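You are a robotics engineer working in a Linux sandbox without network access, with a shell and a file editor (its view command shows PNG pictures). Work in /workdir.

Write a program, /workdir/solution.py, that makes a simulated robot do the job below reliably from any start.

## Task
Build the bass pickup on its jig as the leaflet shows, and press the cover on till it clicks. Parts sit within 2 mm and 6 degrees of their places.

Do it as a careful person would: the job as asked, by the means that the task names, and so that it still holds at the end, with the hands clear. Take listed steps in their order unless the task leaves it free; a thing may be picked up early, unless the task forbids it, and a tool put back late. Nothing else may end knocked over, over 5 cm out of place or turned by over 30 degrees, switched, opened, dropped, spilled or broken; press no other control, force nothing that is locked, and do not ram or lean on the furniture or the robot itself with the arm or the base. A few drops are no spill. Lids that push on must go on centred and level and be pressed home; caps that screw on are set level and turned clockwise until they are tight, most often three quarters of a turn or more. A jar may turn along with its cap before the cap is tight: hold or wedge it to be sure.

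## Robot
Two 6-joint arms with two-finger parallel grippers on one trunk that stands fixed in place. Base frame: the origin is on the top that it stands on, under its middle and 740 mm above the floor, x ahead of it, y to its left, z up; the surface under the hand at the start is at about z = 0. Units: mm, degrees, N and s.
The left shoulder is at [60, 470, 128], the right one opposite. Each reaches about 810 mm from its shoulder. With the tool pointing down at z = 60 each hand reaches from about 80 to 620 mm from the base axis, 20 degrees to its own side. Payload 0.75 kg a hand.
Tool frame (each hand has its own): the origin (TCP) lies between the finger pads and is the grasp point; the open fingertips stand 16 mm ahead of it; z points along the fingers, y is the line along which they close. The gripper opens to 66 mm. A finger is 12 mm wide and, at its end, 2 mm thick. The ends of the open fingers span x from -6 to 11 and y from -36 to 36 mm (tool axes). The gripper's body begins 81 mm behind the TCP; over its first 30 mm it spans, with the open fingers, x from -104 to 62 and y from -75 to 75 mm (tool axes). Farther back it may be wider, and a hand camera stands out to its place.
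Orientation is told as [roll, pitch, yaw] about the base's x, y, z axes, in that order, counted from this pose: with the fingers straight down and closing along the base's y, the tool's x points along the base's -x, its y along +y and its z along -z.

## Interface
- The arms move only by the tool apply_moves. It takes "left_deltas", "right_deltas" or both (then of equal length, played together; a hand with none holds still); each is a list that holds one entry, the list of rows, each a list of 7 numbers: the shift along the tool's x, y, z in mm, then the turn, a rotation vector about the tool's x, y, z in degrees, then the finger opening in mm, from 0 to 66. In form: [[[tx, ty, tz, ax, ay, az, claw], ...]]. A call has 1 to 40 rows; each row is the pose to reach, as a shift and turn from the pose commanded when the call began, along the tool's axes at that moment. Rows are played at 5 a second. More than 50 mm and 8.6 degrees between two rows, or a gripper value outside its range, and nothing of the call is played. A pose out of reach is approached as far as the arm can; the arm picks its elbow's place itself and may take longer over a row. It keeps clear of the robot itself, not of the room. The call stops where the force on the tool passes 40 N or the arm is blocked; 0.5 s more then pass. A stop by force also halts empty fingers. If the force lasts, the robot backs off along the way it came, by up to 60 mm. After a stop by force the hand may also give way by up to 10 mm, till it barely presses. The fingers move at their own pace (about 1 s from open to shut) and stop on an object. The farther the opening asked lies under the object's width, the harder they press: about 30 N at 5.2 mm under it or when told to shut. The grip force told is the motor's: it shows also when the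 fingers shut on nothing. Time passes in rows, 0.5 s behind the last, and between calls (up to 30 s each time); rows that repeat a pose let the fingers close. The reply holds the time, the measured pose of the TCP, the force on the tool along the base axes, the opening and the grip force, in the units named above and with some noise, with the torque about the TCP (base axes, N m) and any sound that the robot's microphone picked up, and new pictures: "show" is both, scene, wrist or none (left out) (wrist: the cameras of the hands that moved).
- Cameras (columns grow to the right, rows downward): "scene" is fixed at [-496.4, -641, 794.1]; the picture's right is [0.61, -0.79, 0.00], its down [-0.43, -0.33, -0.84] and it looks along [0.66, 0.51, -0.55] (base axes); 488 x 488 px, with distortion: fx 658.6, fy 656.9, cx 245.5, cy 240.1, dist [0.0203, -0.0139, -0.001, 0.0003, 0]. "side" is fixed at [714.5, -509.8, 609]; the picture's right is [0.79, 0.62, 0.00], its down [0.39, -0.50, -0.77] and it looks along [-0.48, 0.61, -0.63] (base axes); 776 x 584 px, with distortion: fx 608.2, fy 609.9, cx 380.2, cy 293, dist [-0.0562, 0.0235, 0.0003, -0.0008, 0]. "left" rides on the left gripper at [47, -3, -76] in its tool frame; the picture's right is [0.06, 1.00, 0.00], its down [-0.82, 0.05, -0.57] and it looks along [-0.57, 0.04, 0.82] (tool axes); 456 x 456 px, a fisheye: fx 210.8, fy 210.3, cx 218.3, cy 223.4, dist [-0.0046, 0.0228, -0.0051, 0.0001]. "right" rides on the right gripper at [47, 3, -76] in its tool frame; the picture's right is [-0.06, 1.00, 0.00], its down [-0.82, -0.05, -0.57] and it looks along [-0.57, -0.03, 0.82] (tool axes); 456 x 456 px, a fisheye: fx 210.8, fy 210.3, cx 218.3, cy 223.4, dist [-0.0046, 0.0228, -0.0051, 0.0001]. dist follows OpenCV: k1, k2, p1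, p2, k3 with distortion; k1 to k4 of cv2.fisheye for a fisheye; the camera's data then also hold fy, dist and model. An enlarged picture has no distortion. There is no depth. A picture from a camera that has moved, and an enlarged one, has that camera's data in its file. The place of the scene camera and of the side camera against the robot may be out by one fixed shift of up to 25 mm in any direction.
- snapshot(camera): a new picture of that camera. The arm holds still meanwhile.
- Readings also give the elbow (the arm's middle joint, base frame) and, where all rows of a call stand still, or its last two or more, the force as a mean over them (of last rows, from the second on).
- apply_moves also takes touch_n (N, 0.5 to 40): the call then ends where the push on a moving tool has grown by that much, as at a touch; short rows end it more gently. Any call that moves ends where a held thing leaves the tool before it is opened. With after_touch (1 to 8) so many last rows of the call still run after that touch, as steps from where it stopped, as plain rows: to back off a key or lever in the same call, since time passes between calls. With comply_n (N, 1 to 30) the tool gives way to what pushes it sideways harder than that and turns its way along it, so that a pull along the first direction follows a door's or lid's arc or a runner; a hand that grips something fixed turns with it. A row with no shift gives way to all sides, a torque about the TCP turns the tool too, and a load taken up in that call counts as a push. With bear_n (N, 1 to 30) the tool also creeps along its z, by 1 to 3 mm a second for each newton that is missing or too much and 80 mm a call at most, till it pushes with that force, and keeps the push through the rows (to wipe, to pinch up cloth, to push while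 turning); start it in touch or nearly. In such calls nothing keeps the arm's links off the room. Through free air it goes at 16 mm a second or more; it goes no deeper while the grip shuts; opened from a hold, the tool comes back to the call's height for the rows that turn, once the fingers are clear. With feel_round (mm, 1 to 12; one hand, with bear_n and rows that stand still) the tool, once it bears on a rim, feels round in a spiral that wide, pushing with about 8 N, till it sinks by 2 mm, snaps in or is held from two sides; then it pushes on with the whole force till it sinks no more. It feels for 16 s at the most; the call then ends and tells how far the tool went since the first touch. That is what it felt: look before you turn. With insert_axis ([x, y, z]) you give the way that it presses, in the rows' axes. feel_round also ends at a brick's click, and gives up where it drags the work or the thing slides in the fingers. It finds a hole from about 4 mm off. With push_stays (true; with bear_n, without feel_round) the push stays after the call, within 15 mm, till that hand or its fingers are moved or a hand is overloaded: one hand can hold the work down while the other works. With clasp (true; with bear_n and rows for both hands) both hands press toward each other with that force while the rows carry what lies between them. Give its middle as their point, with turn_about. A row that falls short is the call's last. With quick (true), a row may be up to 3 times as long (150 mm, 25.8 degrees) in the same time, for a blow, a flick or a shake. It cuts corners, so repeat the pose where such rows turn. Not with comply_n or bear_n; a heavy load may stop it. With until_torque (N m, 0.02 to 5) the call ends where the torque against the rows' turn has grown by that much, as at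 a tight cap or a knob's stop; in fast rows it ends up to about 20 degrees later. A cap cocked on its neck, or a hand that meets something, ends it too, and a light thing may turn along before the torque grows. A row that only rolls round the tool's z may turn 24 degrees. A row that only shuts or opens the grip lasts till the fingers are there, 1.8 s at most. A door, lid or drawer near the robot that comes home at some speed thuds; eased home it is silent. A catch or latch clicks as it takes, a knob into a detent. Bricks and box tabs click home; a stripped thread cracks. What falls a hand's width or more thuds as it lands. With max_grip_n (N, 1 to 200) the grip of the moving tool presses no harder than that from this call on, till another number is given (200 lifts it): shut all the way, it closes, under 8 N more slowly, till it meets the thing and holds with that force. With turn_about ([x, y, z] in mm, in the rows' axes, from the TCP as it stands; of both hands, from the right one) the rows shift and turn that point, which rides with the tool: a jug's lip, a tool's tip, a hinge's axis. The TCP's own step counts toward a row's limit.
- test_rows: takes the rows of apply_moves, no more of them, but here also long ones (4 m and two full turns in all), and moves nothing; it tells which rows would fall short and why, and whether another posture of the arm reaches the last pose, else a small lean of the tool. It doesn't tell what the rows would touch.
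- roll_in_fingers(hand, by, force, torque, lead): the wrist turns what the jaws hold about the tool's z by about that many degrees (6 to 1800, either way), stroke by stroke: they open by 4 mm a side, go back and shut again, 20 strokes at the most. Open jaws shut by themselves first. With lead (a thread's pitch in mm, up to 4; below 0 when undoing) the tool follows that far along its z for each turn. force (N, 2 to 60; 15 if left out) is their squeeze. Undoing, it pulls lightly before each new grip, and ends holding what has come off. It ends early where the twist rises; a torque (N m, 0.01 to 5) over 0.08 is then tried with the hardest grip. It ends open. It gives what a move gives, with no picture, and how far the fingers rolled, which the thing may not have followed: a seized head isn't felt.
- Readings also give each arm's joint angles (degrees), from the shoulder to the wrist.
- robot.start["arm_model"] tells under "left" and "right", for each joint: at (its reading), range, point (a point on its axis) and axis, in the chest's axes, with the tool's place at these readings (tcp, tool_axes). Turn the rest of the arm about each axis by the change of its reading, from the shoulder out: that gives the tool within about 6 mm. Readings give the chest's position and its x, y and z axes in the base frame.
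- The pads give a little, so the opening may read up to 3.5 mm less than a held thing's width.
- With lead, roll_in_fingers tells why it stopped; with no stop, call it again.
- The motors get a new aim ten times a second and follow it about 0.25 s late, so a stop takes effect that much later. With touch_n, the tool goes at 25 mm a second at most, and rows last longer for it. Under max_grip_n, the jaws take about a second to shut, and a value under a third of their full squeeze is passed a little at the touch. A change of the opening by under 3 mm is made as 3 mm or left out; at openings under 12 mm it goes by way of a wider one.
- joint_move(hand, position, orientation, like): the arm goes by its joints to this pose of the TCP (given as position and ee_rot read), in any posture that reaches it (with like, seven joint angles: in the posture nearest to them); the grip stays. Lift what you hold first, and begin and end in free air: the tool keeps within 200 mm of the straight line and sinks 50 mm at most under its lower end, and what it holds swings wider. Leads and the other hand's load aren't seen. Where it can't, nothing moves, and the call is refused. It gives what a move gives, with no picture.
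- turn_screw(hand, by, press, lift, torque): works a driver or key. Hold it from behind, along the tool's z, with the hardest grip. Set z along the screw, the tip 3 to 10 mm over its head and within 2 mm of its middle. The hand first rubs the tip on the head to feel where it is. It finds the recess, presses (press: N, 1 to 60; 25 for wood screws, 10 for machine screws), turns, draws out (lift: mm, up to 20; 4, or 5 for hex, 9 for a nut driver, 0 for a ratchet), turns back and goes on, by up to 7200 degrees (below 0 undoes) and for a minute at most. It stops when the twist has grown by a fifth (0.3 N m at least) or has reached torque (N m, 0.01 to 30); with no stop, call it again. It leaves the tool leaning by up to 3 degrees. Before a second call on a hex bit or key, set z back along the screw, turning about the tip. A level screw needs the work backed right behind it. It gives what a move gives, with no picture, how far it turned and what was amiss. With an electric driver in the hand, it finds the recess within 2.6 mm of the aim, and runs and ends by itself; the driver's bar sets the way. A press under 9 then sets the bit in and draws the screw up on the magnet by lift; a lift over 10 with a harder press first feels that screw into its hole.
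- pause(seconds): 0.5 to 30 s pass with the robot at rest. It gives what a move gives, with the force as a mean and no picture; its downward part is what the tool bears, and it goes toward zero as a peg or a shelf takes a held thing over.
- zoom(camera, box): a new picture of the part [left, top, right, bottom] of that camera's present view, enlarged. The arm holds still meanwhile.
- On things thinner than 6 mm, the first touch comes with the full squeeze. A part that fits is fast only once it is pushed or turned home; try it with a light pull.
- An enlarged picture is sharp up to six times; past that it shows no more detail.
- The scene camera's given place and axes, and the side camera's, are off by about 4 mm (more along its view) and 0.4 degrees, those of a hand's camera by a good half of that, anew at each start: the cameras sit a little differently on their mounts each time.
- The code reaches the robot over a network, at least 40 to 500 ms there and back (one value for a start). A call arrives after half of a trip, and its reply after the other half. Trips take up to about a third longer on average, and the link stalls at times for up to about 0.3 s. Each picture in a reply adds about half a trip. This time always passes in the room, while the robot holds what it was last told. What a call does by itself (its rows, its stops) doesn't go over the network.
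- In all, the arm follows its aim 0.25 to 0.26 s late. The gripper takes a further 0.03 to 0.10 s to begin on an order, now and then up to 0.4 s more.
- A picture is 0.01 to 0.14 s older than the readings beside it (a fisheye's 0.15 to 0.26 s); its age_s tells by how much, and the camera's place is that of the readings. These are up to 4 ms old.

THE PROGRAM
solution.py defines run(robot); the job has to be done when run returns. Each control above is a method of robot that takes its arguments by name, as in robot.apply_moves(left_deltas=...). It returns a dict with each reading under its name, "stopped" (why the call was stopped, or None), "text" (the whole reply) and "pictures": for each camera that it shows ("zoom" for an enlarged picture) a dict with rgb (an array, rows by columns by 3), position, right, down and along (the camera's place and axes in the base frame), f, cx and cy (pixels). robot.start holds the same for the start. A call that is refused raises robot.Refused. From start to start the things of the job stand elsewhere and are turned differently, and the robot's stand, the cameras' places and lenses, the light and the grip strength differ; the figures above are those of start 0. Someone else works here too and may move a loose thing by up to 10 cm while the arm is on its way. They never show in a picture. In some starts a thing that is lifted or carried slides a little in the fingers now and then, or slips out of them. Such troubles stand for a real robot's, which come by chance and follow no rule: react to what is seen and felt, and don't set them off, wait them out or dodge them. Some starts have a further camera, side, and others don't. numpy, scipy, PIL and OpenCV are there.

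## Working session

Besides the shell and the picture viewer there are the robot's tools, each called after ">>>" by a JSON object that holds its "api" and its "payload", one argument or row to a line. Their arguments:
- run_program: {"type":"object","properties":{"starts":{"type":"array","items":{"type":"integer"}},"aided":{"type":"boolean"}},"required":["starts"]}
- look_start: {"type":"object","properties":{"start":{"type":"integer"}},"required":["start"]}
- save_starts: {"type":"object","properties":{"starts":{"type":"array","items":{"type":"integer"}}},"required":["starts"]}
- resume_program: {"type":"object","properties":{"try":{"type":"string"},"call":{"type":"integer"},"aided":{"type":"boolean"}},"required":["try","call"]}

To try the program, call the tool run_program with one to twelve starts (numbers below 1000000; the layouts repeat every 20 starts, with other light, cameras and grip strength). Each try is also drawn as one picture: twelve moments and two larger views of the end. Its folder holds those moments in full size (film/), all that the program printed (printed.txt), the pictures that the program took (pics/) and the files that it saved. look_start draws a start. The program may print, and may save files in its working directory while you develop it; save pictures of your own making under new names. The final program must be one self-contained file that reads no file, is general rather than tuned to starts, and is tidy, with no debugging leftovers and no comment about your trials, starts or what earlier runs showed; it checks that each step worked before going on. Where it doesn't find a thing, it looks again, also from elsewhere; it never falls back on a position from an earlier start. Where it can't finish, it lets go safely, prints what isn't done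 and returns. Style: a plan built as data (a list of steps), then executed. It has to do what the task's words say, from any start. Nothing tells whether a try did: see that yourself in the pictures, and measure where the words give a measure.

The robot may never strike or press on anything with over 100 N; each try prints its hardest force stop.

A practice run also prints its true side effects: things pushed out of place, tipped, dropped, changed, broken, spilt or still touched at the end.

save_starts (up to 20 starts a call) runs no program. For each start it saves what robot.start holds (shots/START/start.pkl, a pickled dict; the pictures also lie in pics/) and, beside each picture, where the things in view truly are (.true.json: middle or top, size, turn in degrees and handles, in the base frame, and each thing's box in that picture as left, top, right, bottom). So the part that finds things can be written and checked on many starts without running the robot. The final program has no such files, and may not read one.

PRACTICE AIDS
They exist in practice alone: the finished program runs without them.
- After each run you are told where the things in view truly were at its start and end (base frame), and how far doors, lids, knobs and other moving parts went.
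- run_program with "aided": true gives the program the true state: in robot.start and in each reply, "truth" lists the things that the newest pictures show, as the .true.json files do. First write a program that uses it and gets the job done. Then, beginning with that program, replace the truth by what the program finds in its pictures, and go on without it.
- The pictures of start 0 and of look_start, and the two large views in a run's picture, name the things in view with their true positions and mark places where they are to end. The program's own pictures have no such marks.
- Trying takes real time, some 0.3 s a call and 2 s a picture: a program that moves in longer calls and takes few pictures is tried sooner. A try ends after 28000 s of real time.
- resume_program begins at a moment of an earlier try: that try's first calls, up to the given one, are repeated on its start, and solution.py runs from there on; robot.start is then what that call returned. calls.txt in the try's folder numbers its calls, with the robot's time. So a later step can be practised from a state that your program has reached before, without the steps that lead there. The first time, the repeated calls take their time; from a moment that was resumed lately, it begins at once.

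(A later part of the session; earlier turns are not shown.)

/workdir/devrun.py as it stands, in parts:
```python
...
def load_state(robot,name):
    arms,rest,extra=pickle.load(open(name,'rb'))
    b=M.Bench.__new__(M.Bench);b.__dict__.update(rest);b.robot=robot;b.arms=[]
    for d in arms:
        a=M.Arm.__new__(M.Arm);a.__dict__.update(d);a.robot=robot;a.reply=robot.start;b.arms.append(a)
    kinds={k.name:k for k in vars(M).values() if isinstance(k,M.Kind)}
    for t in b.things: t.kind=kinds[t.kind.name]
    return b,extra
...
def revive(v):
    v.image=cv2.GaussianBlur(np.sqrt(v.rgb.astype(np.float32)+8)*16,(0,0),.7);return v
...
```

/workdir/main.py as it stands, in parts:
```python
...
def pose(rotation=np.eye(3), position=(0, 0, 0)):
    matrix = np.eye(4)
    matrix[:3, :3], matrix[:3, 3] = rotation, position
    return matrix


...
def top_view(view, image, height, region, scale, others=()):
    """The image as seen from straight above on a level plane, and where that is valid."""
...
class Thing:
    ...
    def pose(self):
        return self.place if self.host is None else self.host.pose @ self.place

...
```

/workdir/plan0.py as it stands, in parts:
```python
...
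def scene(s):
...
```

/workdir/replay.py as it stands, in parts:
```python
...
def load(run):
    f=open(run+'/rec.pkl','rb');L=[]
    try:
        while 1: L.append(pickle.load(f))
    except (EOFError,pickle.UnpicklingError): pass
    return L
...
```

```bash
cd /workdir && cat src/j_taking.py src/k_seating.py src/l_job.py
```

```text
# ---------------------------------------------------------------- taking a part and putting it down

def measure(bench, arm, thing):
    """Looks closely at a loose part and corrects its pose; tells whether it was about there."""
    kind, others = thing.kind, bench.others(thing)
    view = arm.look(thing.corners(), 14 if kind is POLE else 22)
    frame = shift(*thing.middle)
    keep(None, 'measure', view, thing, others)  #DBG
    if kind is POLE:
        lying = abs(thing.pose[2, 2]) < .7
        starts = hunt(view, kind.shape, thing.pose, 9, (-8, 0, 8) if lying else (0,), others, frame)
        at, quality = best_fit([view], kind.shape, starts, (5, 5, .3, .2, .2, 8 * lying), others=others, frame=frame)
    else:
        starts = hunt(view, kind.shape, thing.pose, 22, (-4, 0, 4), others, frame)
        at, quality = best_fit([view], kind.shape, starts, kind.spread(8, 8, 1.5, 1.5, 1.5, 4), others=others, frame=frame)
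        if quality < .7:
            centre = thing.pose @ shift(z=kind.size[2] / 2)
            for roll, pitch in itertools.product((-8, 0, 8), (-16, -8, 0, 8, 16)):
                guess = centre @ turn(roll, pitch) @ inv(centre) @ thing.pose
                starts += hunt(view, kind.shape, guess, 22, (0,), others, frame, count=2)
            at, quality = best_fit([view], kind.shape, starts, (12, 12, 5, 8, 8, 5), others=others, frame=frame,
                                   reaches=(4, 3, 2, 1.5, .8, .5))
    dbg('measure', kind.name, quality, delta(thing.pose, at) if quality else '')  #DBG
    show(view, (kind.shape, at if quality else thing.pose, others), tag='measure')  #DBG
    if quality < .45:
        bench.forget(thing)
        bench.vacant = bench.vacant[-3:] + [thing] * (kind is POLE)
        raise Setback(f'the {kind.name} is not where it was seen')
    change = np.linalg.norm(delta(thing.pose, at).reshape(2, 3), axis=1).max()
    thing.pose = at
    return change < 7


def clear_above(thing, tool, gap):
    """The tool raised till the fingertips are so far above the part's middle section."""
    half = np.array(thing.kind.size) / 2
    top = thing.middle[2] + np.abs(thing.pose[2, :3]) @ np.minimum(half, (12, 99, 99))
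    return raised(tool, top + gap - apply(tool, TIP)[2])


def approach(bench, thing, seat):
    """Brings a hand over a part; gives the move that suits the part as it is seen from there."""
    for _ in range(3):
        move = plan_move(bench, thing, seat)
        arm, thing.pose = move.hold.arm, move.start
        tool = clear_above(thing, thing.pose @ move.hold.tool, 24)
        if tool[2, 2] > -.8:
            closing = heading(tool @ turn(z=90)) - 90
            tool, _ = bench.easiest(arm, [tool_pose(apply(tool, TIP), closing, lean) for lean in (-5, -20, -30)])
        arm.opening = OPEN
        bench.travel(arm, tool)
        if measure(bench, arm, thing):
            break
    return move


def take(bench, thing, move):
    """Picks up the part that the hand is over."""
    arm, tool = move.hold.arm, thing.pose @ move.hold.tool
    arm.opening = move.opening
    bench.travel(arm, clear_above(thing, tool, 7))
    arm.settle(clear_above(thing, tool, 5), 1.2, 2.5)
    arm.settle(tool, .9, .8, 6, 5)
    dbg('at grasp', delta(tool, arm.tool))  #DBG
    if arm.tip[2] - apply(tool, TIP)[2] < 3:
        arm.grip(0., 7)
    dbg('closed', arm.width, delta(tool, arm.tool))  #DBG
    if not move.hold.width - 4 < arm.width < move.hold.width + 1.5:
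        bench.awkward.append(tool)
        arm.grip(move.opening)
        raise Setback(f'the fingers did not get the {thing.kind.name}')
    centred = inv(arm.tool) @ thing.pose
    arm.load, arm.held = thing, shift(y=-apply(centred, (0, 0, thing.kind.size[2] / 2))[1]) @ centred
    arm.move(raised(arm.tool, 30), pace=6)


def sight_held(arm, view, others=(), radius=0.):
    """Corrects the pose of the part in the fingers by a picture."""
    kind, start, pads = arm.load.kind, view.tool @ arm.held, view.tool @ shift(*TIP - 4 * UP)
    slight = (radius if kind.relief == 1 else 0, (-4, 0, 4), kind.spread(2, .7, 2, 1, 4, 1))
    for radius, turns, spread in (slight, (10, range(-24, 25, 4), (3, .7, 3, 1, 4, 1))):
        starts = hunt(view, kind.shape, start, radius, turns, others, pads, (0, 2, 4)) if radius else []
        at, quality = best_fit([view], kind.shape, [start] + starts, spread, frame=pads,
                               others=others, reaches=(1.5, 1, .6, .4))
        dbg(' held', quality, delta(start, at), 'f', view.focal[0])  #DBG
        if quality > .5:
            arm.held, arm.load.pose = inv(view.tool) @ at, at
            return
    show(view, (kind.shape, at, others), tag='badheld')  #DBG
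    raise Setback(f'the {kind.name} cannot be made out in the fingers')


def let_go(arm):
    """Opens the fingers a little and draws them off the part."""
    arm.grip(min(arm.width + 9, OPEN))
    arm.load = None
    back = arm.tool @ shift(z=-10) if abs(arm.tool[2, 1]) > .5 else raised(arm.tool, 10)
    arm.move(back, raised(back, 25), pace=6)
    arm.grip(OPEN, 3)


def put_down(bench, arm, goal):
    """Sets the held part down on the table."""
    thing = arm.load
    bench.travel(arm, raised(goal @ inv(arm.held), 25))
    sight_held(arm, arm.look(Thing(thing.kind, arm.tool @ arm.held).corners()), radius=3)
    arm.settle(raised(goal @ inv(arm.held), 4), 3., 1., 3)
    arm.move(raised(goal @ inv(arm.held), -1), pace=2.5, free=False)
    thing.pose = goal @ inv(tipped(thing.kind)) if 20 < tilt(goal) < 70 else goal
    let_go(arm)


def put_aside(bench, arm):
    """Sets the held part down on the nearest free spot that suits the arm."""
    rest = rest_for(arm.load.kind, inv(arm.held))
    goals = [spot @ rest for spot in itertools.islice(free_spots(bench, arm.load, arm.tip), 400)]
    put_down(bench, arm, min(goals, key=lambda goal: bench.strain(arm, goal @ inv(arm.held))
                             + np.linalg.norm(goal[:3, 3] - arm.tip) / 30))


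def clear_hands(bench):
    """Gets both hands empty and above the things, whatever they were doing."""
    for arm in bench.arms:
        if arm.load is not None:
            arm.grip(0., 7)
            if arm.width < 2.5:
                bench.forget(arm.load)
                arm.load, bench.dropped = None, True
        if arm.tip[2] < 60 or arm.adrift:
            arm.move(bench.lifted(arm, arm.tool), pace=8, free=False)
        if arm.adrift:
            arm.jump(arm.tool)
        if arm.load is not None:
            put_aside(bench, arm)
        arm.opening = OPEN
# ---------------------------------------------------------------- seating a part

class JigMoved(Setback):
    """The jig is not where it was last seen."""


def sight_work(bench, views, host, radius=0., others=()):
    """Corrects the pose of the jig with all that is on it, and then that of the host alone."""
    jig, shape, others = bench.jig, bench.work(), list(others)
    starts = [jig.pose] + (hunt(views[-1], shape, jig.pose, radius, (-2, 0, 2), others, count=2) if radius else [])
    at, quality = best_fit(views, shape, starts, (3, 3, 1, .5, .5, 2), others=others,
                           reaches=(3, 1.5, .8, .5) if radius else (1.5, .8, .5))
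    dbg(' work', quality, delta(jig.pose, at))  #DBG
    if quality < .4:
        show(views[-1], (shape, at, others), tag='badwork')  #DBG
        raise JigMoved('the jig is not where it was')
    jig.pose = at
    if host is not jig:
        at, quality = fit(views, host.kind.shape, host.host.pose @ host.seat, (.5, .5, .1, .05, .05, .4),
                          (1, .6, .4), others + bench.others(host))
        dbg(' host', quality, delta(host.host.pose @ host.seat, at))  #DBG
        host.pose = at


def find_work(bench, arm):
    """Finds the jig again after it was moved."""
    bench.jig.pose = facing(level(search_jig(bench, arm)), bench.jig.pose)


def sight(bench, arm, host, seat, radius=0.):
    """Looks at the held part and at its seat; gives how far the one is from the other."""
    kind = arm.load.kind
    arm.load.pose = arm.tool @ arm.held
    wide = [arm.look(bench.jig.corners(), 0)] if radius else []
    entering = Thing(kind, host.pose @ seat @ shift(z=kind.entry))
    view = arm.look(np.vstack([arm.load.corners(), entering.corners()]), 18)
    sight_held(arm, view, [(host.kind.shape, host.pose)] * (kind is POLE), min(radius, 3))
    sight_work(bench, [view] + wide, host, radius, [(kind.shape, arm.load.pose)])
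    off = delta(host.pose @ seat, arm.load.pose)
    show(view, (kind.shape, arm.load.pose, [(host.kind.shape, host.pose)] * (kind is POLE)), (bench.work(), bench.jig.pose, [(kind.shape, arm.load.pose)]), tag='sight')  #DBG
    dbg('sight', off, 'F', arm.force)  #DBG
    return off


def is_guided(kind, off):
    """Whether a part that is so far from its seat has entered its guides."""
    return off[2] < kind.guided and abs(off[1]) < (.9 if kind is BAR else 2) and abs(off[0]) < 2


def seat_part(bench, arm, host, seat):
    """Brings the held part down into its guides on the host and lets it go."""
    kind = arm.load.kind

    def over(height):
        return host.pose @ seat @ shift(z=height) @ inv(arm.held)

    def arrive():
        bench.travel(arm, over(max(kind.entry + 14, 28)))
        sight(bench, arm, host, seat, 10)

    try:
        arrive()
    except JigMoved:
        find_work(bench, arm)
        arrive()
    for attempt in range(5):
        for _ in range(3):
            arm.settle(over(kind.entry + 4), 1., 1.5, 3)
            if np.hypot(*sight(bench, arm, host, seat)[:2]) < 1.5:
                break
        arm.move(over(kind.entry - 4.5), pace=2.5, free=False)
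        if is_guided(kind, sight(bench, arm, host, seat)):
            break
        rubbing = over(kind.entry - 6)
        arm.move(rubbing, pace=2.5, free=False)
        for radius in (.7, 1.2):
            arm.circle(rubbing, radius)
        if is_guided(kind, sight(bench, arm, host, seat)):
            break
    else:
        raise Setback(f'the {kind.name} does not go onto its seat')
    dbg('IN', kind.name, attempt)  #DBG
    arm.move(over(kind.release), pace=2.5, free=False)
    arm.load.pose = host.pose @ seat
    let_go(arm)


def inspect(bench, arm, thing, host, seat):
    """Looks for a part on its seat or above it; gives how far off it is, or None if it is not there."""
    kind, due = thing.kind, Thing(thing.kind, host.pose @ seat)
    eye = due.middle + 140 * UP + 95 * unit(arm.tool[:3, 0] * (1, 1, 0))
    slanting = bench.lifted(arm, shift(*eye - (arm.tool @ arm.mount)[:3, 3]) @ arm.tool, 78)
    if bench.strain(arm, slanting) < 40:
        bench.travel(arm, slanting)
    view = arm.look(np.vstack([due.corners(), host.corners() if kind is not PLATE else due.corners()]), 15)
    sight_work(bench, [view], host, 4, [(kind.shape, due.pose)])
    due, others = host.pose @ seat, bench.others(thing)
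    keep(None, 'inspect', view, Thing(kind, due), others)  #DBG
    slants = (0,) if kind is POLE else (0, -5, 5)
    starts = [due @ shift(z=height) @ turn(y=slant)
              for height, slant in itertools.product(np.arange(0, kind.entry, 3), slants) if height or not slant]
    spread = (.3, .3, 12, 1, 1, .01) if kind is POLE else kind.spread(1, 1, 5, 3, 3, 1)
    fits = [fit([view], kind.shape, start, spread, (2, 1.5, .8, .5), others) for start in starts]
    at, quality = max(fits, key=lambda item: item[1] - .004 * abs(delta(due, item[0])[2]))
    show(view, (kind.shape, at, others), tag='check')  #DBG
    dbg('CHECK', kind.name, quality, delta(due, at))  #DBG
    if quality < .45 or delta(due, at)[2] < (-1.5 if kind is POLE else -3):
        return None
    thing.pose = at
    return delta(due, at)


def is_home(kind, off):
    return np.abs(off[:2]).max() < 1.9 and off[2] < {COVER: 2.6, POLE: 3.2}.get(kind, 1.9) and np.abs(off[3:]).max() < 4


def fingertips_on(bench, thing, host, arms):
    """Brings closed fingertips just over the middle of a part's top; gives the arm and its pose there."""
    def top():
        return apply(thing.pose, (0, 0, 2 if thing.kind is PLATE else thing.kind.size[2]))

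    def cost(arm, yaw, lean):
        tool = tool_pose(top(), yaw, lean)
        return (bench.strain(arm, tool) + .5 * abs(lean) + .5 * max(lean, 0) + 10 * arms.index(arm)
                + np.linalg.norm(delta(arm.tool, tool)[3:]) / 60)

    arm, yaw, lean = min(itertools.product(arms, range(0, 360, 30), (0, -10, -20, -30)), key=lambda way: cost(*way))
    arm.opening = 0.
    bench.travel(arm, raised(tool_pose(top(), yaw, lean), 25))
    on_jig = inv(bench.jig.pose) @ thing.pose
    sight_work(bench, [arm.look(bench.jig.corners(), 0)], host, 10, [] if thing.host else [(thing.kind.shape, thing.pose)])
    thing.pose = bench.jig.pose @ on_jig
    tool = tool_pose(top(), yaw, lean)
    arm.settle(raised(tool, 5), 1., 2., 3)
    return arm, tool


def nudge_down(bench, arm, thing, host, seat):
    """Pushes a part that has stuck on its way down, and lifts the hand off it again."""
    proud = delta(host.pose @ seat, thing.pose)[2]
    arm, tool = fingertips_on(bench, thing, host, [arm] + [other for other in bench.arms if other is not arm])
    arm.move(raised(tool, -min(proud + 3, 16)), pace=2.5, free=False)
    arm.move(raised(tool, 30), pace=6)
    arm.grip(OPEN)
    return arm


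def make_sure(bench, arm, thing, host, seat):
    """Checks a part that was let go over its seat, helps it down, and counts it as built in."""
    for nudges_left in (2, 1, 0):
        off = inspect(bench, arm, thing, host, seat)
        if off is None:
            bench.forget(thing)
            bench.dropped = True
            break
        if is_home(thing.kind, off):
            thing.host, thing.seat, thing.place = host, seat, seat @ twist(off * [1, 1, 0, 0, 0, 1])
            return
        if not nudges_left or np.abs(off[:2]).max() > 2.5:
            break
        arm = nudge_down(bench, arm, thing, host, seat)
    raise Setback(f'the {thing.kind.name} does not lie on its seat')
# ---------------------------------------------------------------- the job

def build_in(bench, kind, host_kind, host_number, seat):
    """Fetches a part of this kind and seats it on a part that is built in already."""
    host = bench.built(host_kind)[host_number]
    if bench.stale or not bench.loose(kind):
        survey(bench)
    if not bench.loose(kind):
        bench.vacant.clear()
        raise Setback(f'no loose {kind.name} is to be seen')
    thing = min(bench.loose(kind), key=lambda part: np.linalg.norm(part.middle - host.middle))
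    for _ in range(4):
        move = approach(bench, thing, host.pose @ seat)
        arm = move.hold.arm
        keep(bench, 'take')  #DBG
        take(bench, thing, move)
        if move.final:
            spin = turn(z=heading(inv(host.pose @ seat) @ move.goal))
            seat_part(bench, arm, host, seat @ spin)
            return make_sure(bench, arm, thing, host, seat)
        put_down(bench, arm, move.goal)
    raise Setback(f'the {kind.name} cannot be brought to its seat')


def press_home(bench):
    """Presses on the middle of the cover, ever harder, till it clicks."""
    cover = bench.built(COVER)[0]
    try:
        arm, tool = fingertips_on(bench, cover, cover.host, bench.arms)
    except JigMoved:
        find_work(bench, bench.arms[0])
        raise
    arm.move(raised(tool, -4), pace=2.5, free=False)
    for depth in range(8, 48, 3):
        arm.push(raised(tool, -depth))
        dbg('press', depth, arm.tip - apply(tool, TIP), arm.force, arm.reply.get('heard'))  #DBG
        if arm.reply.get('heard'):
            break
    heard = arm.reply.get('heard')
    arm.push(raised(tool, 2))
    arm.move(raised(tool, 35), pace=6)
    if not heard:
        raise Setback('the cover did not click')


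def stand_clear(bench):
    for arm in bench.arms:
        bench.park(arm)


@dataclass(frozen=True)
class Step:
    title: str
    action: object
    arguments: tuple = ()


PLAN = [
    Step('getting the hands ready', get_ready),
    Step('finding the jig', calibrate),
    Step('baseplate on the jig', build_in, (PLATE, JIG, 0, shift(z=26))),
    Step('ferrite bar between the lugs', build_in, (BAR, PLATE, 0, shift(z=2))),
    *[Step(f'coil {number + 1} on its pins', build_in, (COIL, PLATE, 0, shift(0, y, 8.25)))
      for number, y in enumerate(COIL_ROWS)],
    *[Step(f'pole {slot + 1} in coil {number + 1}', build_in, (POLE, COIL, number, shift(x, 0, -6.25)))
      for number in range(2) for slot, x in enumerate(POLE_SLOTS)],
    Step('cover over the coils', build_in, (COVER, PLATE, 0, shift(z=2))),
    Step('pressing the cover home', press_home),
]
FINISH = Step('taking the hands clear', stand_clear)


def carry_out(bench, step, attempts=6):
    """Tries a step, each time beginning with empty hands; tells whether it got done."""
    for _ in range(attempts):
        try:
            clear_hands(bench)
            step.action(bench, *step.arguments)
            return True
        except (Setback, bench.robot.Refused) as setback:
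            print(f'{step.title}: {setback}')
            dbg('SETBACK', step.title, setback)  #DBG
    return False


def run(robot):
    bench = Bench(robot)
    steps = list(PLAN)
    while steps and carry_out(bench, steps[0]):
        dbg('DONE', steps[0].title)  #DBG
        steps.pop(0)
        keep(bench, 'step', len(PLAN) - len(steps))  #DBG
    carry_out(bench, FINISH)
    if steps:
        print('Not done:', '; '.join(step.title for step in steps))
    else:
        print('The pickup is built and its cover has clicked home.')
```

```bash
cd /workdir && cat devrun.py wrapper.py build.py ed.py lg.sh rep.py an15.py det4.py; ls runs/020_start22 | head -50; du -sh runs; df -h . | tail -1
```

```text
import pickle,sys,time,traceback,numpy as np,cv2
sys.path.insert(0,'/workdir')
import main as M
np.set_printoptions(precision=2,suppress=True,linewidth=200)
def slim(r):
    r=dict(r)
    if 'pictures' in r: r['pictures']={k:{a:b for a,b in p.items()} for k,p in r['pictures'].items()}
    return r
class Rec:
    def __init__(s,robot):
        s.robot=robot;s.start=robot.start;s.Refused=robot.Refused;s.n=0;s.t=0;s.f=open('rec.pkl','wb');pickle.dump(slim(robot.start),s.f)
        s.truth=robot.start.get('truth',[])
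    def __getattr__(s,name):
        def call(**k):
            r=getattr(s.robot,name)(**k);s.n+=1;s.t=r.get('t',s.t)
            pickle.dump((name,k,slim(r)),s.f)
            if r.get('truth'): s.truth=r['truth']
            if r.get('stopped') or 'sound' in r.get('text','') or 'click' in r.get('text',''): dbg('!!',r.get('stopped'),[l for l in r['text'].split('\n') if not l.startswith(('left_','right_','chest'))])
            return r
        return call
R=[None];LOG=[None];FITS=[]
def dbg(*a):
    print('[%d %.0fs]'%(R[0].n,R[0].t),*[np.round(x,2) if isinstance(x,float) else x for x in a],file=LOG[0],flush=True)
def show(view,*items,tag=''):
    im=cv2.resize(view.rgb[...,::-1],None,fx=1.5,fy=1.5,interpolation=cv2.INTER_CUBIC).copy()
    for (shape,at,others),col in zip(items,[(255,0,255),(0,255,255),(0,0,255),(255,255,0)]*9):
        for p in view.edges(shape,at,others)[1]: cv2.circle(im,tuple(np.round(((p+.5)*1.5-.5)*16).astype(int)),10,col,-1,cv2.LINE_AA,4)
    cv2.imwrite('o%04d_%s.jpg'%(R[0].n,tag),im)
MOV=[]
def dbg2(*a): pickle.dump((R[0].n,)+a,MOV[0]);MOV[0].flush()
M.dbg2=dbg2;M.dbg=dbg;M.show=show
def start(robot):
    R[0]=Rec(robot);LOG[0]=open('dbg.txt','w');MOV[:]=[open('mov.pkl','wb')];return R[0]
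def save_state(bench,name,extra=None):
    arms=[{k:v for k,v in a.__dict__.items() if k not in('robot','reply')} for a in bench.arms]
    pickle.dump((arms,{k:v for k,v in bench.__dict__.items() if k not in('robot','arms')},extra),open(name,'wb'))
def true_things(bench,truth):
    K={'brass baseplate':M.PLATE,'ferrite bar':M.BAR,'copper coil':M.COIL,'steel pole':M.POLE,'pickup cover':M.COVER,'pole block':M.BLOCK,'shell board':M.BOARD}
    for t in truth:
        if t['name'] in K and t['tilt']==0:
            k=K[t['name']];bench.things.append(M.Thing(k,M.shift(*t['centre'][:2],t['foot_top_z'][0])@M.turn(z=t['yaw']+(90 if k in(M.BLOCK,M.BOARD) else 0))))
        if 'leaflet' in t['name']: bench.leaflet=M.shift(*t['centre'][:2])@M.turn(z=t['yaw']+90)@M.shift(-96.5)
def load_state(robot,name):
    arms,rest,extra=pickle.load(open(name,'rb'))
    b=M.Bench.__new__(M.Bench);b.__dict__.update(rest);b.robot=robot;b.arms=[]
    for d in arms:
        a=M.Arm.__new__(M.Arm);a.__dict__.update(d);a.robot=robot;a.reply=robot.start;b.arms.append(a)
    kinds={k.name:k for k in vars(M).values() if isinstance(k,M.Kind)}
    for t in b.things: t.kind=kinds[t.kind.name]
    return b,extra
def keep(bench,tag,*extra):
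    n=R[0].n
    import copy
    def lean(v):
        if isinstance(v,M.View): v=copy.copy(v);v.__dict__.pop('image',None)
        if isinstance(v,list): v=[lean(x) for x in v]
        if isinstance(v,M.Thing): v=(v.kind.name,v.pose)
        if isinstance(v,tuple) and len(v)==2 and isinstance(v[0],M.Shape): v=([k.name for k in KINDS if k.shape is v[0]][0],v[1])
        return v
    extra=[lean(e) for e in extra]
    if bench is None: pickle.dump(extra,open('k%04d_%s.pkl'%(n,tag),'wb'));return
    b=copy.copy(bench);b.glances=[]
    save_state(b,'s%04d_%s.pkl'%(n,tag),extra)
KINDS=[k for k in vars(M).values() if isinstance(k,M.Kind)]
KIND={k.name:k for k in KINDS}
M.Kind.__reduce__=lambda s:(kind_named,(s.name,))
def kind_named(n): return KIND[n]
def revive(v):
    v.image=cv2.GaussianBlur(np.sqrt(v.rgb.astype(np.float32)+8)*16,(0,0),.7);return v
M.keep=keep
import sys
sys.path.insert(0,'/workdir')
from devrun import *
def run(robot):
    M.run(start(robot))
import glob
parts=[open(f).read().strip('\n') for f in sorted(glob.glob('/workdir/src/*.py'))]
open('/workdir/main.py','w').write('\n\n\n'.join(parts)+'\n')
def sub(f,a,b,n=1):
    f='/workdir/src/'+[x for x in __import__('os').listdir('/workdir/src') if x.startswith(f)][0]
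    s=open(f).read(); assert s.count(a)>=1,(f,a); open(f,'w').write(s.replace(a,b) if n==0 else s.replace(a,b,n))
#!/bin/bash
# lg.sh run from to
grep -v -E "  work|  host|found|  held" runs/$1/dbg.txt | awk -F'[[ ]' -v a=$2 -v b=$3 '$2>=a && $2<=b' | cut -c1-${4:-170}
import pickle,sys,numpy as np
np.set_printoptions(precision=1,suppress=True,linewidth=200)
f=open(sys.argv[1]+'/rec.pkl','rb');pickle.load(f);n=0
a,b=int(sys.argv[2]),int(sys.argv[3])
while True:
    try: name,k,r=pickle.load(f)
    except EOFError: break
    n+=1
    if a<=n<=b:
        h='left' if 'left_deltas' in k or k.get('camera')=='left' or k.get('hand')=='left' else 'right'
        rows=k.get(h+'_deltas')
        ex=[l for l in r['text'].split('\n') if not l.startswith(('left_','right_','chest','t:'))]
        ex=[l[:int(sys.argv[4]) if len(sys.argv)>4 else 150] for l in ex if 'joints allow' not in l]
        if rows: print(n,h[0],len(rows[0]),np.array(rows[0][-1]),'pos',np.array(r[h+'_position']),'q',np.array(r[h+'_joint angles']).round().astype(int),'F',np.array(r[h+'_force']).round().astype(int),'w',r[h+'_gripper_width'],ex)
        else: print(n,name)
    if n>b: break
import sys,re,glob,numpy as np,collections
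tot=collections.Counter();
for d in sys.argv[1:]:
    seq=[];kind=None
    for l in open(d+'/dbg.txt'):
        if ' PLAN ' in l: kind=l.split()[3:6];seq=[]
        m=re.search(r'\] sight \[(.*?)\] F \[(.*?)\]',l)
        if m: seq.append((int(l[1:].split()[0]),np.array(m.group(1).split(),float),np.array(m.group(2).split(),float)))
        if ' IN ' in l or 'does not go' in l:
            ent={'baseplate':7.6,'ferrite':2.65,'coil':11.75}.get(kind[0],19.25)
            low=[s for s in seq if s[1][2]<ent+1.6]
            tot[kind[0],min(len(low),3) if ' IN ' in l else 'fail']+=1
            if len(low)>1: print(d[5:],kind[0],[k for k in kind if k in('left','right')][0][0],seq[0][0],' '.join('%s(%.1f %.1f %.1f|%.0f)'%('*' if s[1][2]<ent+1.6 else '',*s[1][:2],s[1][2]-ent,s[2][2]) for s in seq[1:])[:420],'IN' if ' IN ' in l else 'FAIL')
print(sorted(tot.items(),key=str))
import json,glob,re,time
from devrun import *
from main import *
class Rb: start={}
NAMES={'brass baseplate':PLATE,'ferrite bar':BAR,'copper coil':COIL,'steel pole':POLE,'pickup cover':COVER,'pole block':BLOCK,'shell board':BOARD,'pickup jig':JIG}
def truth(s):
    T={}
    for f in glob.glob(f'shots/{s%20}/pics/*.true.json'):
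        for t in json.load(open(f))['things']:
            if t['name'] in NAMES: T[(t['name'],tuple(t['centre']))]=t
    return list(T.values())
for d in sys.argv[1:]:
    s=int(re.search(r'start(\d+)',d).group(1));f=sorted(glob.glob(d+'/s*_survey.pkl'))[0]
    b,ex=load_state(Rb(),f);views=[revive(v) for v in ex[0]];b.things=[b.jig];b.test=1
    T=truth(s);J=[t for t in T if t['name']=='pickup jig'][0];Tj=facing(shift(*J['centre'][:2])@turn(z=J['yaw']),b.jig.pose)
    log=[];M.dbg=lambda *a:log.append(a);t0=time.time();recognise(b,views);out=d[5:]+':'
    for k in STOCK:
        L=[a for a in log if a[0]=='found' and a[1]==k.name];P=[np.array(t['centre']) for t in T if NAMES[t['name']] is k]
        if k in (BLOCK,BOARD) and not P: continue
        ok=lambda a:min(np.linalg.norm(apply(Tj@inv(level(b.jig.pose)),a[3])-p) for p in P)<(9 if k is POLE else 22)
        out+=' | '+k.name.split()[-1]+' '+' '.join(('%.2f'%a[2])[1:]+('' if ok(a) else 'X') for a in L[:STOCK[k]])+(' (%.2f)'%L[STOCK[k]][2] if len(L)>STOCK[k] else '')
    print(out,'%.0fs'%(time.time()-t0),flush=True)
calls.txt
dbg.txt
film
film.png
k0108_measure.pkl
k0128_inspect.pkl
k0130_measure.pkl
k0148_inspect.pkl
k0151_measure.pkl
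k0171_inspect.pkl
k0180_inspect.pkl
k0190_inspect.pkl
k0193_measure.pkl
k0215_inspect.pkl
k0225_inspect.pkl
k0227_measure.pkl
k0229_measure.pkl
k0231_measure.pkl
k0239_measure.pkl
k0241_measure.pkl
k0243_measure.pkl
k0250_measure.pkl
k0252_measure.pkl
k0254_measure.pkl
k0261_measure.pkl
k0263_measure.pkl
k0265_measure.pkl
k0272_measure.pkl
k0274_measure.pkl
k0276_measure.pkl
k0284_measure.pkl
k0286_measure.pkl
k0288_measure.pkl
mov.pkl
o0108_measure.jpg
o0116_sight.jpg
o0118_sight.jpg
o0120_sight.jpg
o0122_sight.jpg
o0128_check.jpg
o0130_measure.jpg
o0138_sight.jpg
o0140_sight.jpg
o0142_sight.jpg
o0148_check.jpg
o0151_measure.jpg
o0159_sight.jpg
o0163_sight.jpg
o0165_sight.jpg
o0171_check.jpg
6.3G	runs
/dev/vda        252G  8.0G   74G  10% /
```

```bash
cd /workdir && grep found runs/020_start22/dbg.txt | cut -c1-120; ./lg.sh 020_start22 149 245 150; python det4.py runs/020_start22; python - <<'E'
import json,glob
for f in glob.glob('shots/2/pics/*scene.true.json'):
    for t in json.load(open(f))['things']: print({k:t[k] for k in t if k in('name','centre','yaw','tilt')})
E
```

```text
[105 228s] found pole block 0.46 [ 224. -165.    7.] 0.0 True
[105 228s] found pole block 0.27 [238. 225.   7.] 0.0 False
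[105 228s] found pole block 0.25 [265. 225.   7.] 0.0 False
[105 228s] found pole block 0.24 [218. 226.   7.] 0.0 False
[105 228s] found pole block 0.22 [253. 226.   7.] 0.0 False
[105 228s] found pole block 0.2 [238. 258.   7.] 0.0 False
[105 228s] found pole block 0.16 [158. 225.   7.] 0.0 False
[105 228s] found pole block 0.16 [238. 201.   7.] 0.0 False
[105 228s] found pole block 0.15 [238. 210.   7.] 0.0 False
[105 228s] found pole block 0.13 [238. 267.   7.] 0.0 False
[105 228s] found pole block 0.13 [265. 201.   7.] 0.0 False
[105 228s] found pole block 0.12 [316. 226.   7.] 0.0 False
[105 228s] found shell board 0.76 [236. 227.   4.] 0.0 True
[105 228s] found shell board 0.39 [ 225. -173.   18.] 0.0 False
[105 228s] found shell board 0.25 [ 225. -152.   18.] 0.0 False
[105 228s] found shell board 0.18 [ 242. -152.   18.] 0.0 False
[105 228s] found shell board 0.17 [ 216. -173.   18.] 0.0 False
[105 228s] found shell board 0.15 [ 242. -177.   18.] 0.0 False
[105 228s] found shell board 0.15 [ 225. -191.   18.] 0.0 False
[105 228s] found shell board 0.14 [ 224. -118.   18.] 0.0 False
[105 228s] found baseplate 0.39 [180. 227.  26.] 0.0 True
[105 228s] found baseplate 0.17 [180. 206.  26.] 0.0 False
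[105 228s] found baseplate 0.16 [180. 242.  26.] 0.0 False
[105 228s] found baseplate 0.15 [180. 251.  26.] 0.0 False
[105 228s] found cover 0.69 [292. 230.  19.] 0.0 True
[105 228s] found coil 0.64 [274.  -94.   20.5] 0.0 True
[105 228s] found coil 0.43 [326. 232.  19.] 90.0 True
[105 228s] found coil 0.23 [ 90.  -80.    6.5] 0.0 False
[105 228s] found coil 0.16 [ 92. -79.  11.] 90.0 False
[105 228s] found ferrite bar 0.56 [240. 228.  19.] 0.0 True
[105 228s] found pole 0.6 [ 196.  -183.    17.5] 0.0 True
[105 228s] found pole 0.59 [204.  -74.   11.5] 0.0 True
[105 228s] found pole 0.57 [ 196.  -147.    17.5] 0.0 True
[105 228s] found pole 0.56 [ 154.  -111.    17.5] 0.0 True
[105 228s] found pole 0.51 [ 206.  -251.    11.5] 0.0 True
[105 228s] found pole 0.5 [ 154.  -219.    17.5] 0.0 True
[105 228s] found pole 0.47 [ 265.  -250.    11.5] 0.0 True
[105 228s] found pole 0.42 [ 348.  -141.    11.5] 0.0 True
[105 228s] found pole 0.38 [ 95.   -66.     4.75] 90.0 False
[105 228s] found pole 0.32 [ 98.   -93.     4.75] 90.0 False
[105 228s] found pole 0.28 [ 94.   -53.     4.75] 90.0 False
[105 228s] found pole 0.22 [ 100.   -105.      4.75] 90.0 False
[105 228s] found pole 0.15 [  95.  -110.    11.5] 0.0 False
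[105 228s] found pole 0.13 [ 119.   -139.     18.75] 90.0 False
[105 228s] found pole 0.13 [139.  248.   19.5] 0.0 False
[105 228s] found pole 0.12 [265.   -80.     4.75] 90.0 False
[105 228s] found pole 0.12 [283.   -80.     4.75] 90.0 False
[105 228s] found pole 0.12 [139.  208.   19.5] 0.0 False
[151 349s] measure coil 0.81 [ 0.33  0.63 -0.62  1.02 -0.29  0.36]
[154 354s] at grasp [0.61 0.46 0.09 0.04 0.11 0.14]
[155 356s] closed 21.4 [0.68 0.37 0.49 0.04 0.11 0.14]
[159 364s] sight [-0.1  -0.83 28.27  0.52 -0.5   0.01] F [0.4 2.3 3.7]
[163 369s] sight [-1.18 -0.14 16.29 -0.17  0.2   0.02] F [-0.3 -3.7 -1.4]
[165 371s] sight [-0.28 -0.1   6.7  -0.15 -0.03 -0.16] F [1.7 1.9 3.3]
[165 371s] IN coil 0
[171 381s] CHECK coil 0.83 [ 0.41 -0.31  2.63 -1.33 -3.72  0.12]
[180 396s] CHECK coil 0.85 [ 0.4  -0.3   2.64 -1.12 -3.72  0.1 ]
[190 413s] CHECK coil 0.85 [ 0.38 -0.31  2.59 -0.84 -3.73  0.02]
[190 413s] SETBACK coil 1 on its pins the coil does not lie on its seat
[190 413s] PLAN coil left cost 0.0 final True tool [ 0.   0.  -7.5  0.   0.   0. ] open 32 from [210.87  39.83  43.35] to [210.66  39.85  34.27]
[193 425s] measure coil 0.89 [-0.76  1.2   0.02 -0.05  0.21 -0.05]
[197 432s] at grasp [ 0.52 -0.45 -0.4   0.07  0.14  0.1 ]
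[198 434s] closed 21.4 [ 0.99 -0.75 -0.07  0.08  0.24  0.11]
[202 438s] sight [ 1.8  -1.38 27.5   0.86 -0.08 -0.01] F [  3.5 -12.6  -0.6]
[204 441s] sight [-0.42  1.53 16.76  0.33  0.11 -0.18] F [-0.7 -0.2  1.8]
[207 444s] sight [-0.93  0.92 15.36 -0.34  0.01  0.18] F [ 0.5 -3.5  1.1]
[209 446s] sight [-0.37  0.22  7.63 -0.14 -0.19 -0.02] F [0.6 0.3 3.3]
[209 446s] IN coil 0
[215 456s] CHECK coil 0.89 [ 0.22 -0.05  2.49 -0.77 -4.12  0.02]
[225 473s] CHECK coil 0.87 [ 0.4   0.08 -0.46 -0.65 -0.12 -0.03]
[225 473s] DONE coil 1 on its pins
[225 473s] PLAN coil left cost 130.15 final False tool [  0.   -5.   -6.5 -90.   -0.   -0. ] open 23 from [323.74 231.61  18.88] to [296.78 360.     7
[227 478s] measure coil 0.52 [-29.19 -22.41  10.9   10.15  -0.21 -10.06]
[227 478s] PLAN coil left cost 29.9 final False tool [  0.   -5.   -6.5 -90.   -0.   -0. ] open 23 from [337.63 259.78  42.2 ] to [296.78 360.     7.7
[229 484s] measure coil 0.63 [ 1.79 -7.54 -0.26  3.25  0.2   6.4 ]
[229 484s] PLAN coil left cost 29.9 final False tool [  0.   -5.   -6.5 -90.   -0.   -0. ] open 23 from [336.87 259.02  50.26] to [296.78 360.     7.7
[231 488s] measure coil 0.67 [ 1.99 -0.57 -1.6   2.11 -0.03  3.32]
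[234 495s] at grasp [ 0.6   0.43 -0.15  0.08 -0.03  0.09]
[235 497s] closed 0.0 [ 0.49  0.17  0.21  0.08 -0.03  0.09]
[236 499s] SETBACK coil 2 on its pins the fingers did not get the coil
[237 501s] PLAN coil left cost 29.9 final False tool [  0.   -5.   -6.5 -90.   -0.   -0. ] open 23 from [335.18 257.04  50.91] to [296.78 360.     7.7
[239 510s] measure coil 0.54 [-21.19  -2.81   0.21   0.78  -0.13   7.6 ]
[239 510s] PLAN coil left cost 29.95 final False tool [  0.   -5.   -6.5 -90.   -0.   -0. ] open 23 from [334.68 235.75  53.01] to [296.78 360.     7.
[241 515s] measure coil 0.58 [-25.17  -1.79   0.5    5.05  -0.17   4.01]
[241 515s] PLAN coil left cost 30.15 final False tool [  0.   -5.   -6.5 -90.   -0.   -0. ] open 23 from [333.63 210.94  57.71] to [296.78 360.     7.
[243 520s] measure coil 0.62 [ 0.63 -5.1  -3.25 -2.31 -0.27 -0.59]
020_start22: | block .46 (0.27) | baseplate .39 (0.17) | cover .69 | coil .64 .43X (0.23) | bar .56 | pole .60 .59 .57 .56 .51 .50 .47 .42 (0.38) 28s
{'name': 'pickup jig', 'centre': [220.0, 40.0, 17.0], 'yaw': -90.0, 'tilt': 0}
{'name': 'brass baseplate', 'centre': [179.0, 228.0, 26.0], 'yaw': -90.0, 'tilt': 0}
{'name': 'ferrite bar', 'centre': [239.0, 227.0, 19.0], 'yaw': -90.0, 'tilt': 0}
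{'name': 'copper coil', 'centre': [270.0, -94.0, 21.0], 'yaw': -2.0, 'tilt': 0}
{'name': 'copper coil', 'centre': [88.0, -78.0, 11.0], 'yaw': 95.0, 'tilt': 90}
{'name': 'steel pole', 'centre': [150.0, -111.0, 18.0], 'yaw': -90.0, 'tilt': 0}
{'name': 'steel pole', 'centre': [200.0, -74.0, 12.0], 'yaw': -74.0, 'tilt': 0}
{'name': 'steel pole', 'centre': [344.0, -142.0, 12.0], 'yaw': 124.0, 'tilt': 0}
{'name': 'steel pole', 'centre': [150.0, -219.0, 18.0], 'yaw': -90.0, 'tilt': 0}
{'name': 'steel pole', 'centre': [261.0, -250.0, 12.0], 'yaw': 175.0, 'tilt': 0}
{'name': 'steel pole', 'centre': [192.0, -147.0, 18.0], 'yaw': -90.0, 'tilt': 0}
{'name': 'steel pole', 'centre': [192.0, -183.0, 18.0], 'yaw': -90.0, 'tilt': 0}
{'name': 'steel pole', 'centre': [202.0, -251.0, 12.0], 'yaw': -84.0, 'tilt': 0}
{'name': 'pickup cover', 'centre': [291.0, 229.0, 19.0], 'yaw': -90.0, 'tilt': 0}
{'name': 'pickup leaflet', 'centre': [470.0, 39.0, 133.0], 'yaw': -88.0, 'tilt': 0}
{'name': 'pole block', 'centre': [220.0, -165.0, 7.0], 'yaw': -90.0, 'tilt': 0}
```

```bash
cd /workdir && cat an13.py; cat > an16.py <<'E'
import sys,glob
from devrun import *
from main import *
class Rb: start={}
d=sys.argv[1];pts=[tuple(map(float,a.split(','))) for a in sys.argv[2:]]
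b,ex=load_state(Rb(),sorted(glob.glob(d+'/s*_survey.pkl'))[0]);views=[revive(v) for v in ex[0]]
rows=[]
for x,y,z in pts:
    L=[]
    for v in views:
        im,val=top_view(v,v.rgb,z,((x-60,y-60),(x+60,y+60)),2)
        if val[120,120]: L.append((np.hypot(*(v.pose[:2,3]-(x,y))),im))
    L=[im for _,im in sorted(L,key=lambda a:a[0])[:5]]
    L+=[np.zeros((240,240,3),np.uint8)]*(5-len(L));rows.append(np.hstack(L))
cv2.imwrite('v/an16.png',np.vstack(rows)[...,::-1])
E
python an16.py runs/020_start22 326,232,30 90,-80,22
```

```text
from devrun import *
from main import *
class Rb: start={}
b,ex=load_state(Rb(),sys.argv[1]);views=ex[0]
pts=np.array(eval(sys.argv[2]),float)
rows=[]
for p in pts:
    tiles=[]
    for v in views:
        loc=apply(inv(v.pose),p[None])
        if v.shows(loc)[0]:
            c=v.project(loc)[0];t=cv2.getRectSubPix(v.rgb,(56,56),tuple(map(float,c)))
            tiles.append(cv2.resize(t[...,::-1],None,fx=2.5,fy=2.5,interpolation=cv2.INTER_CUBIC))
    tiles=(tiles+[np.zeros((140,140,3),np.uint8)]*8)[:8];rows.append(np.hstack(tiles))
cv2.imwrite('v/a.png',np.vstack(rows));print(views[0].rgb.shape,views[0].focal)
```

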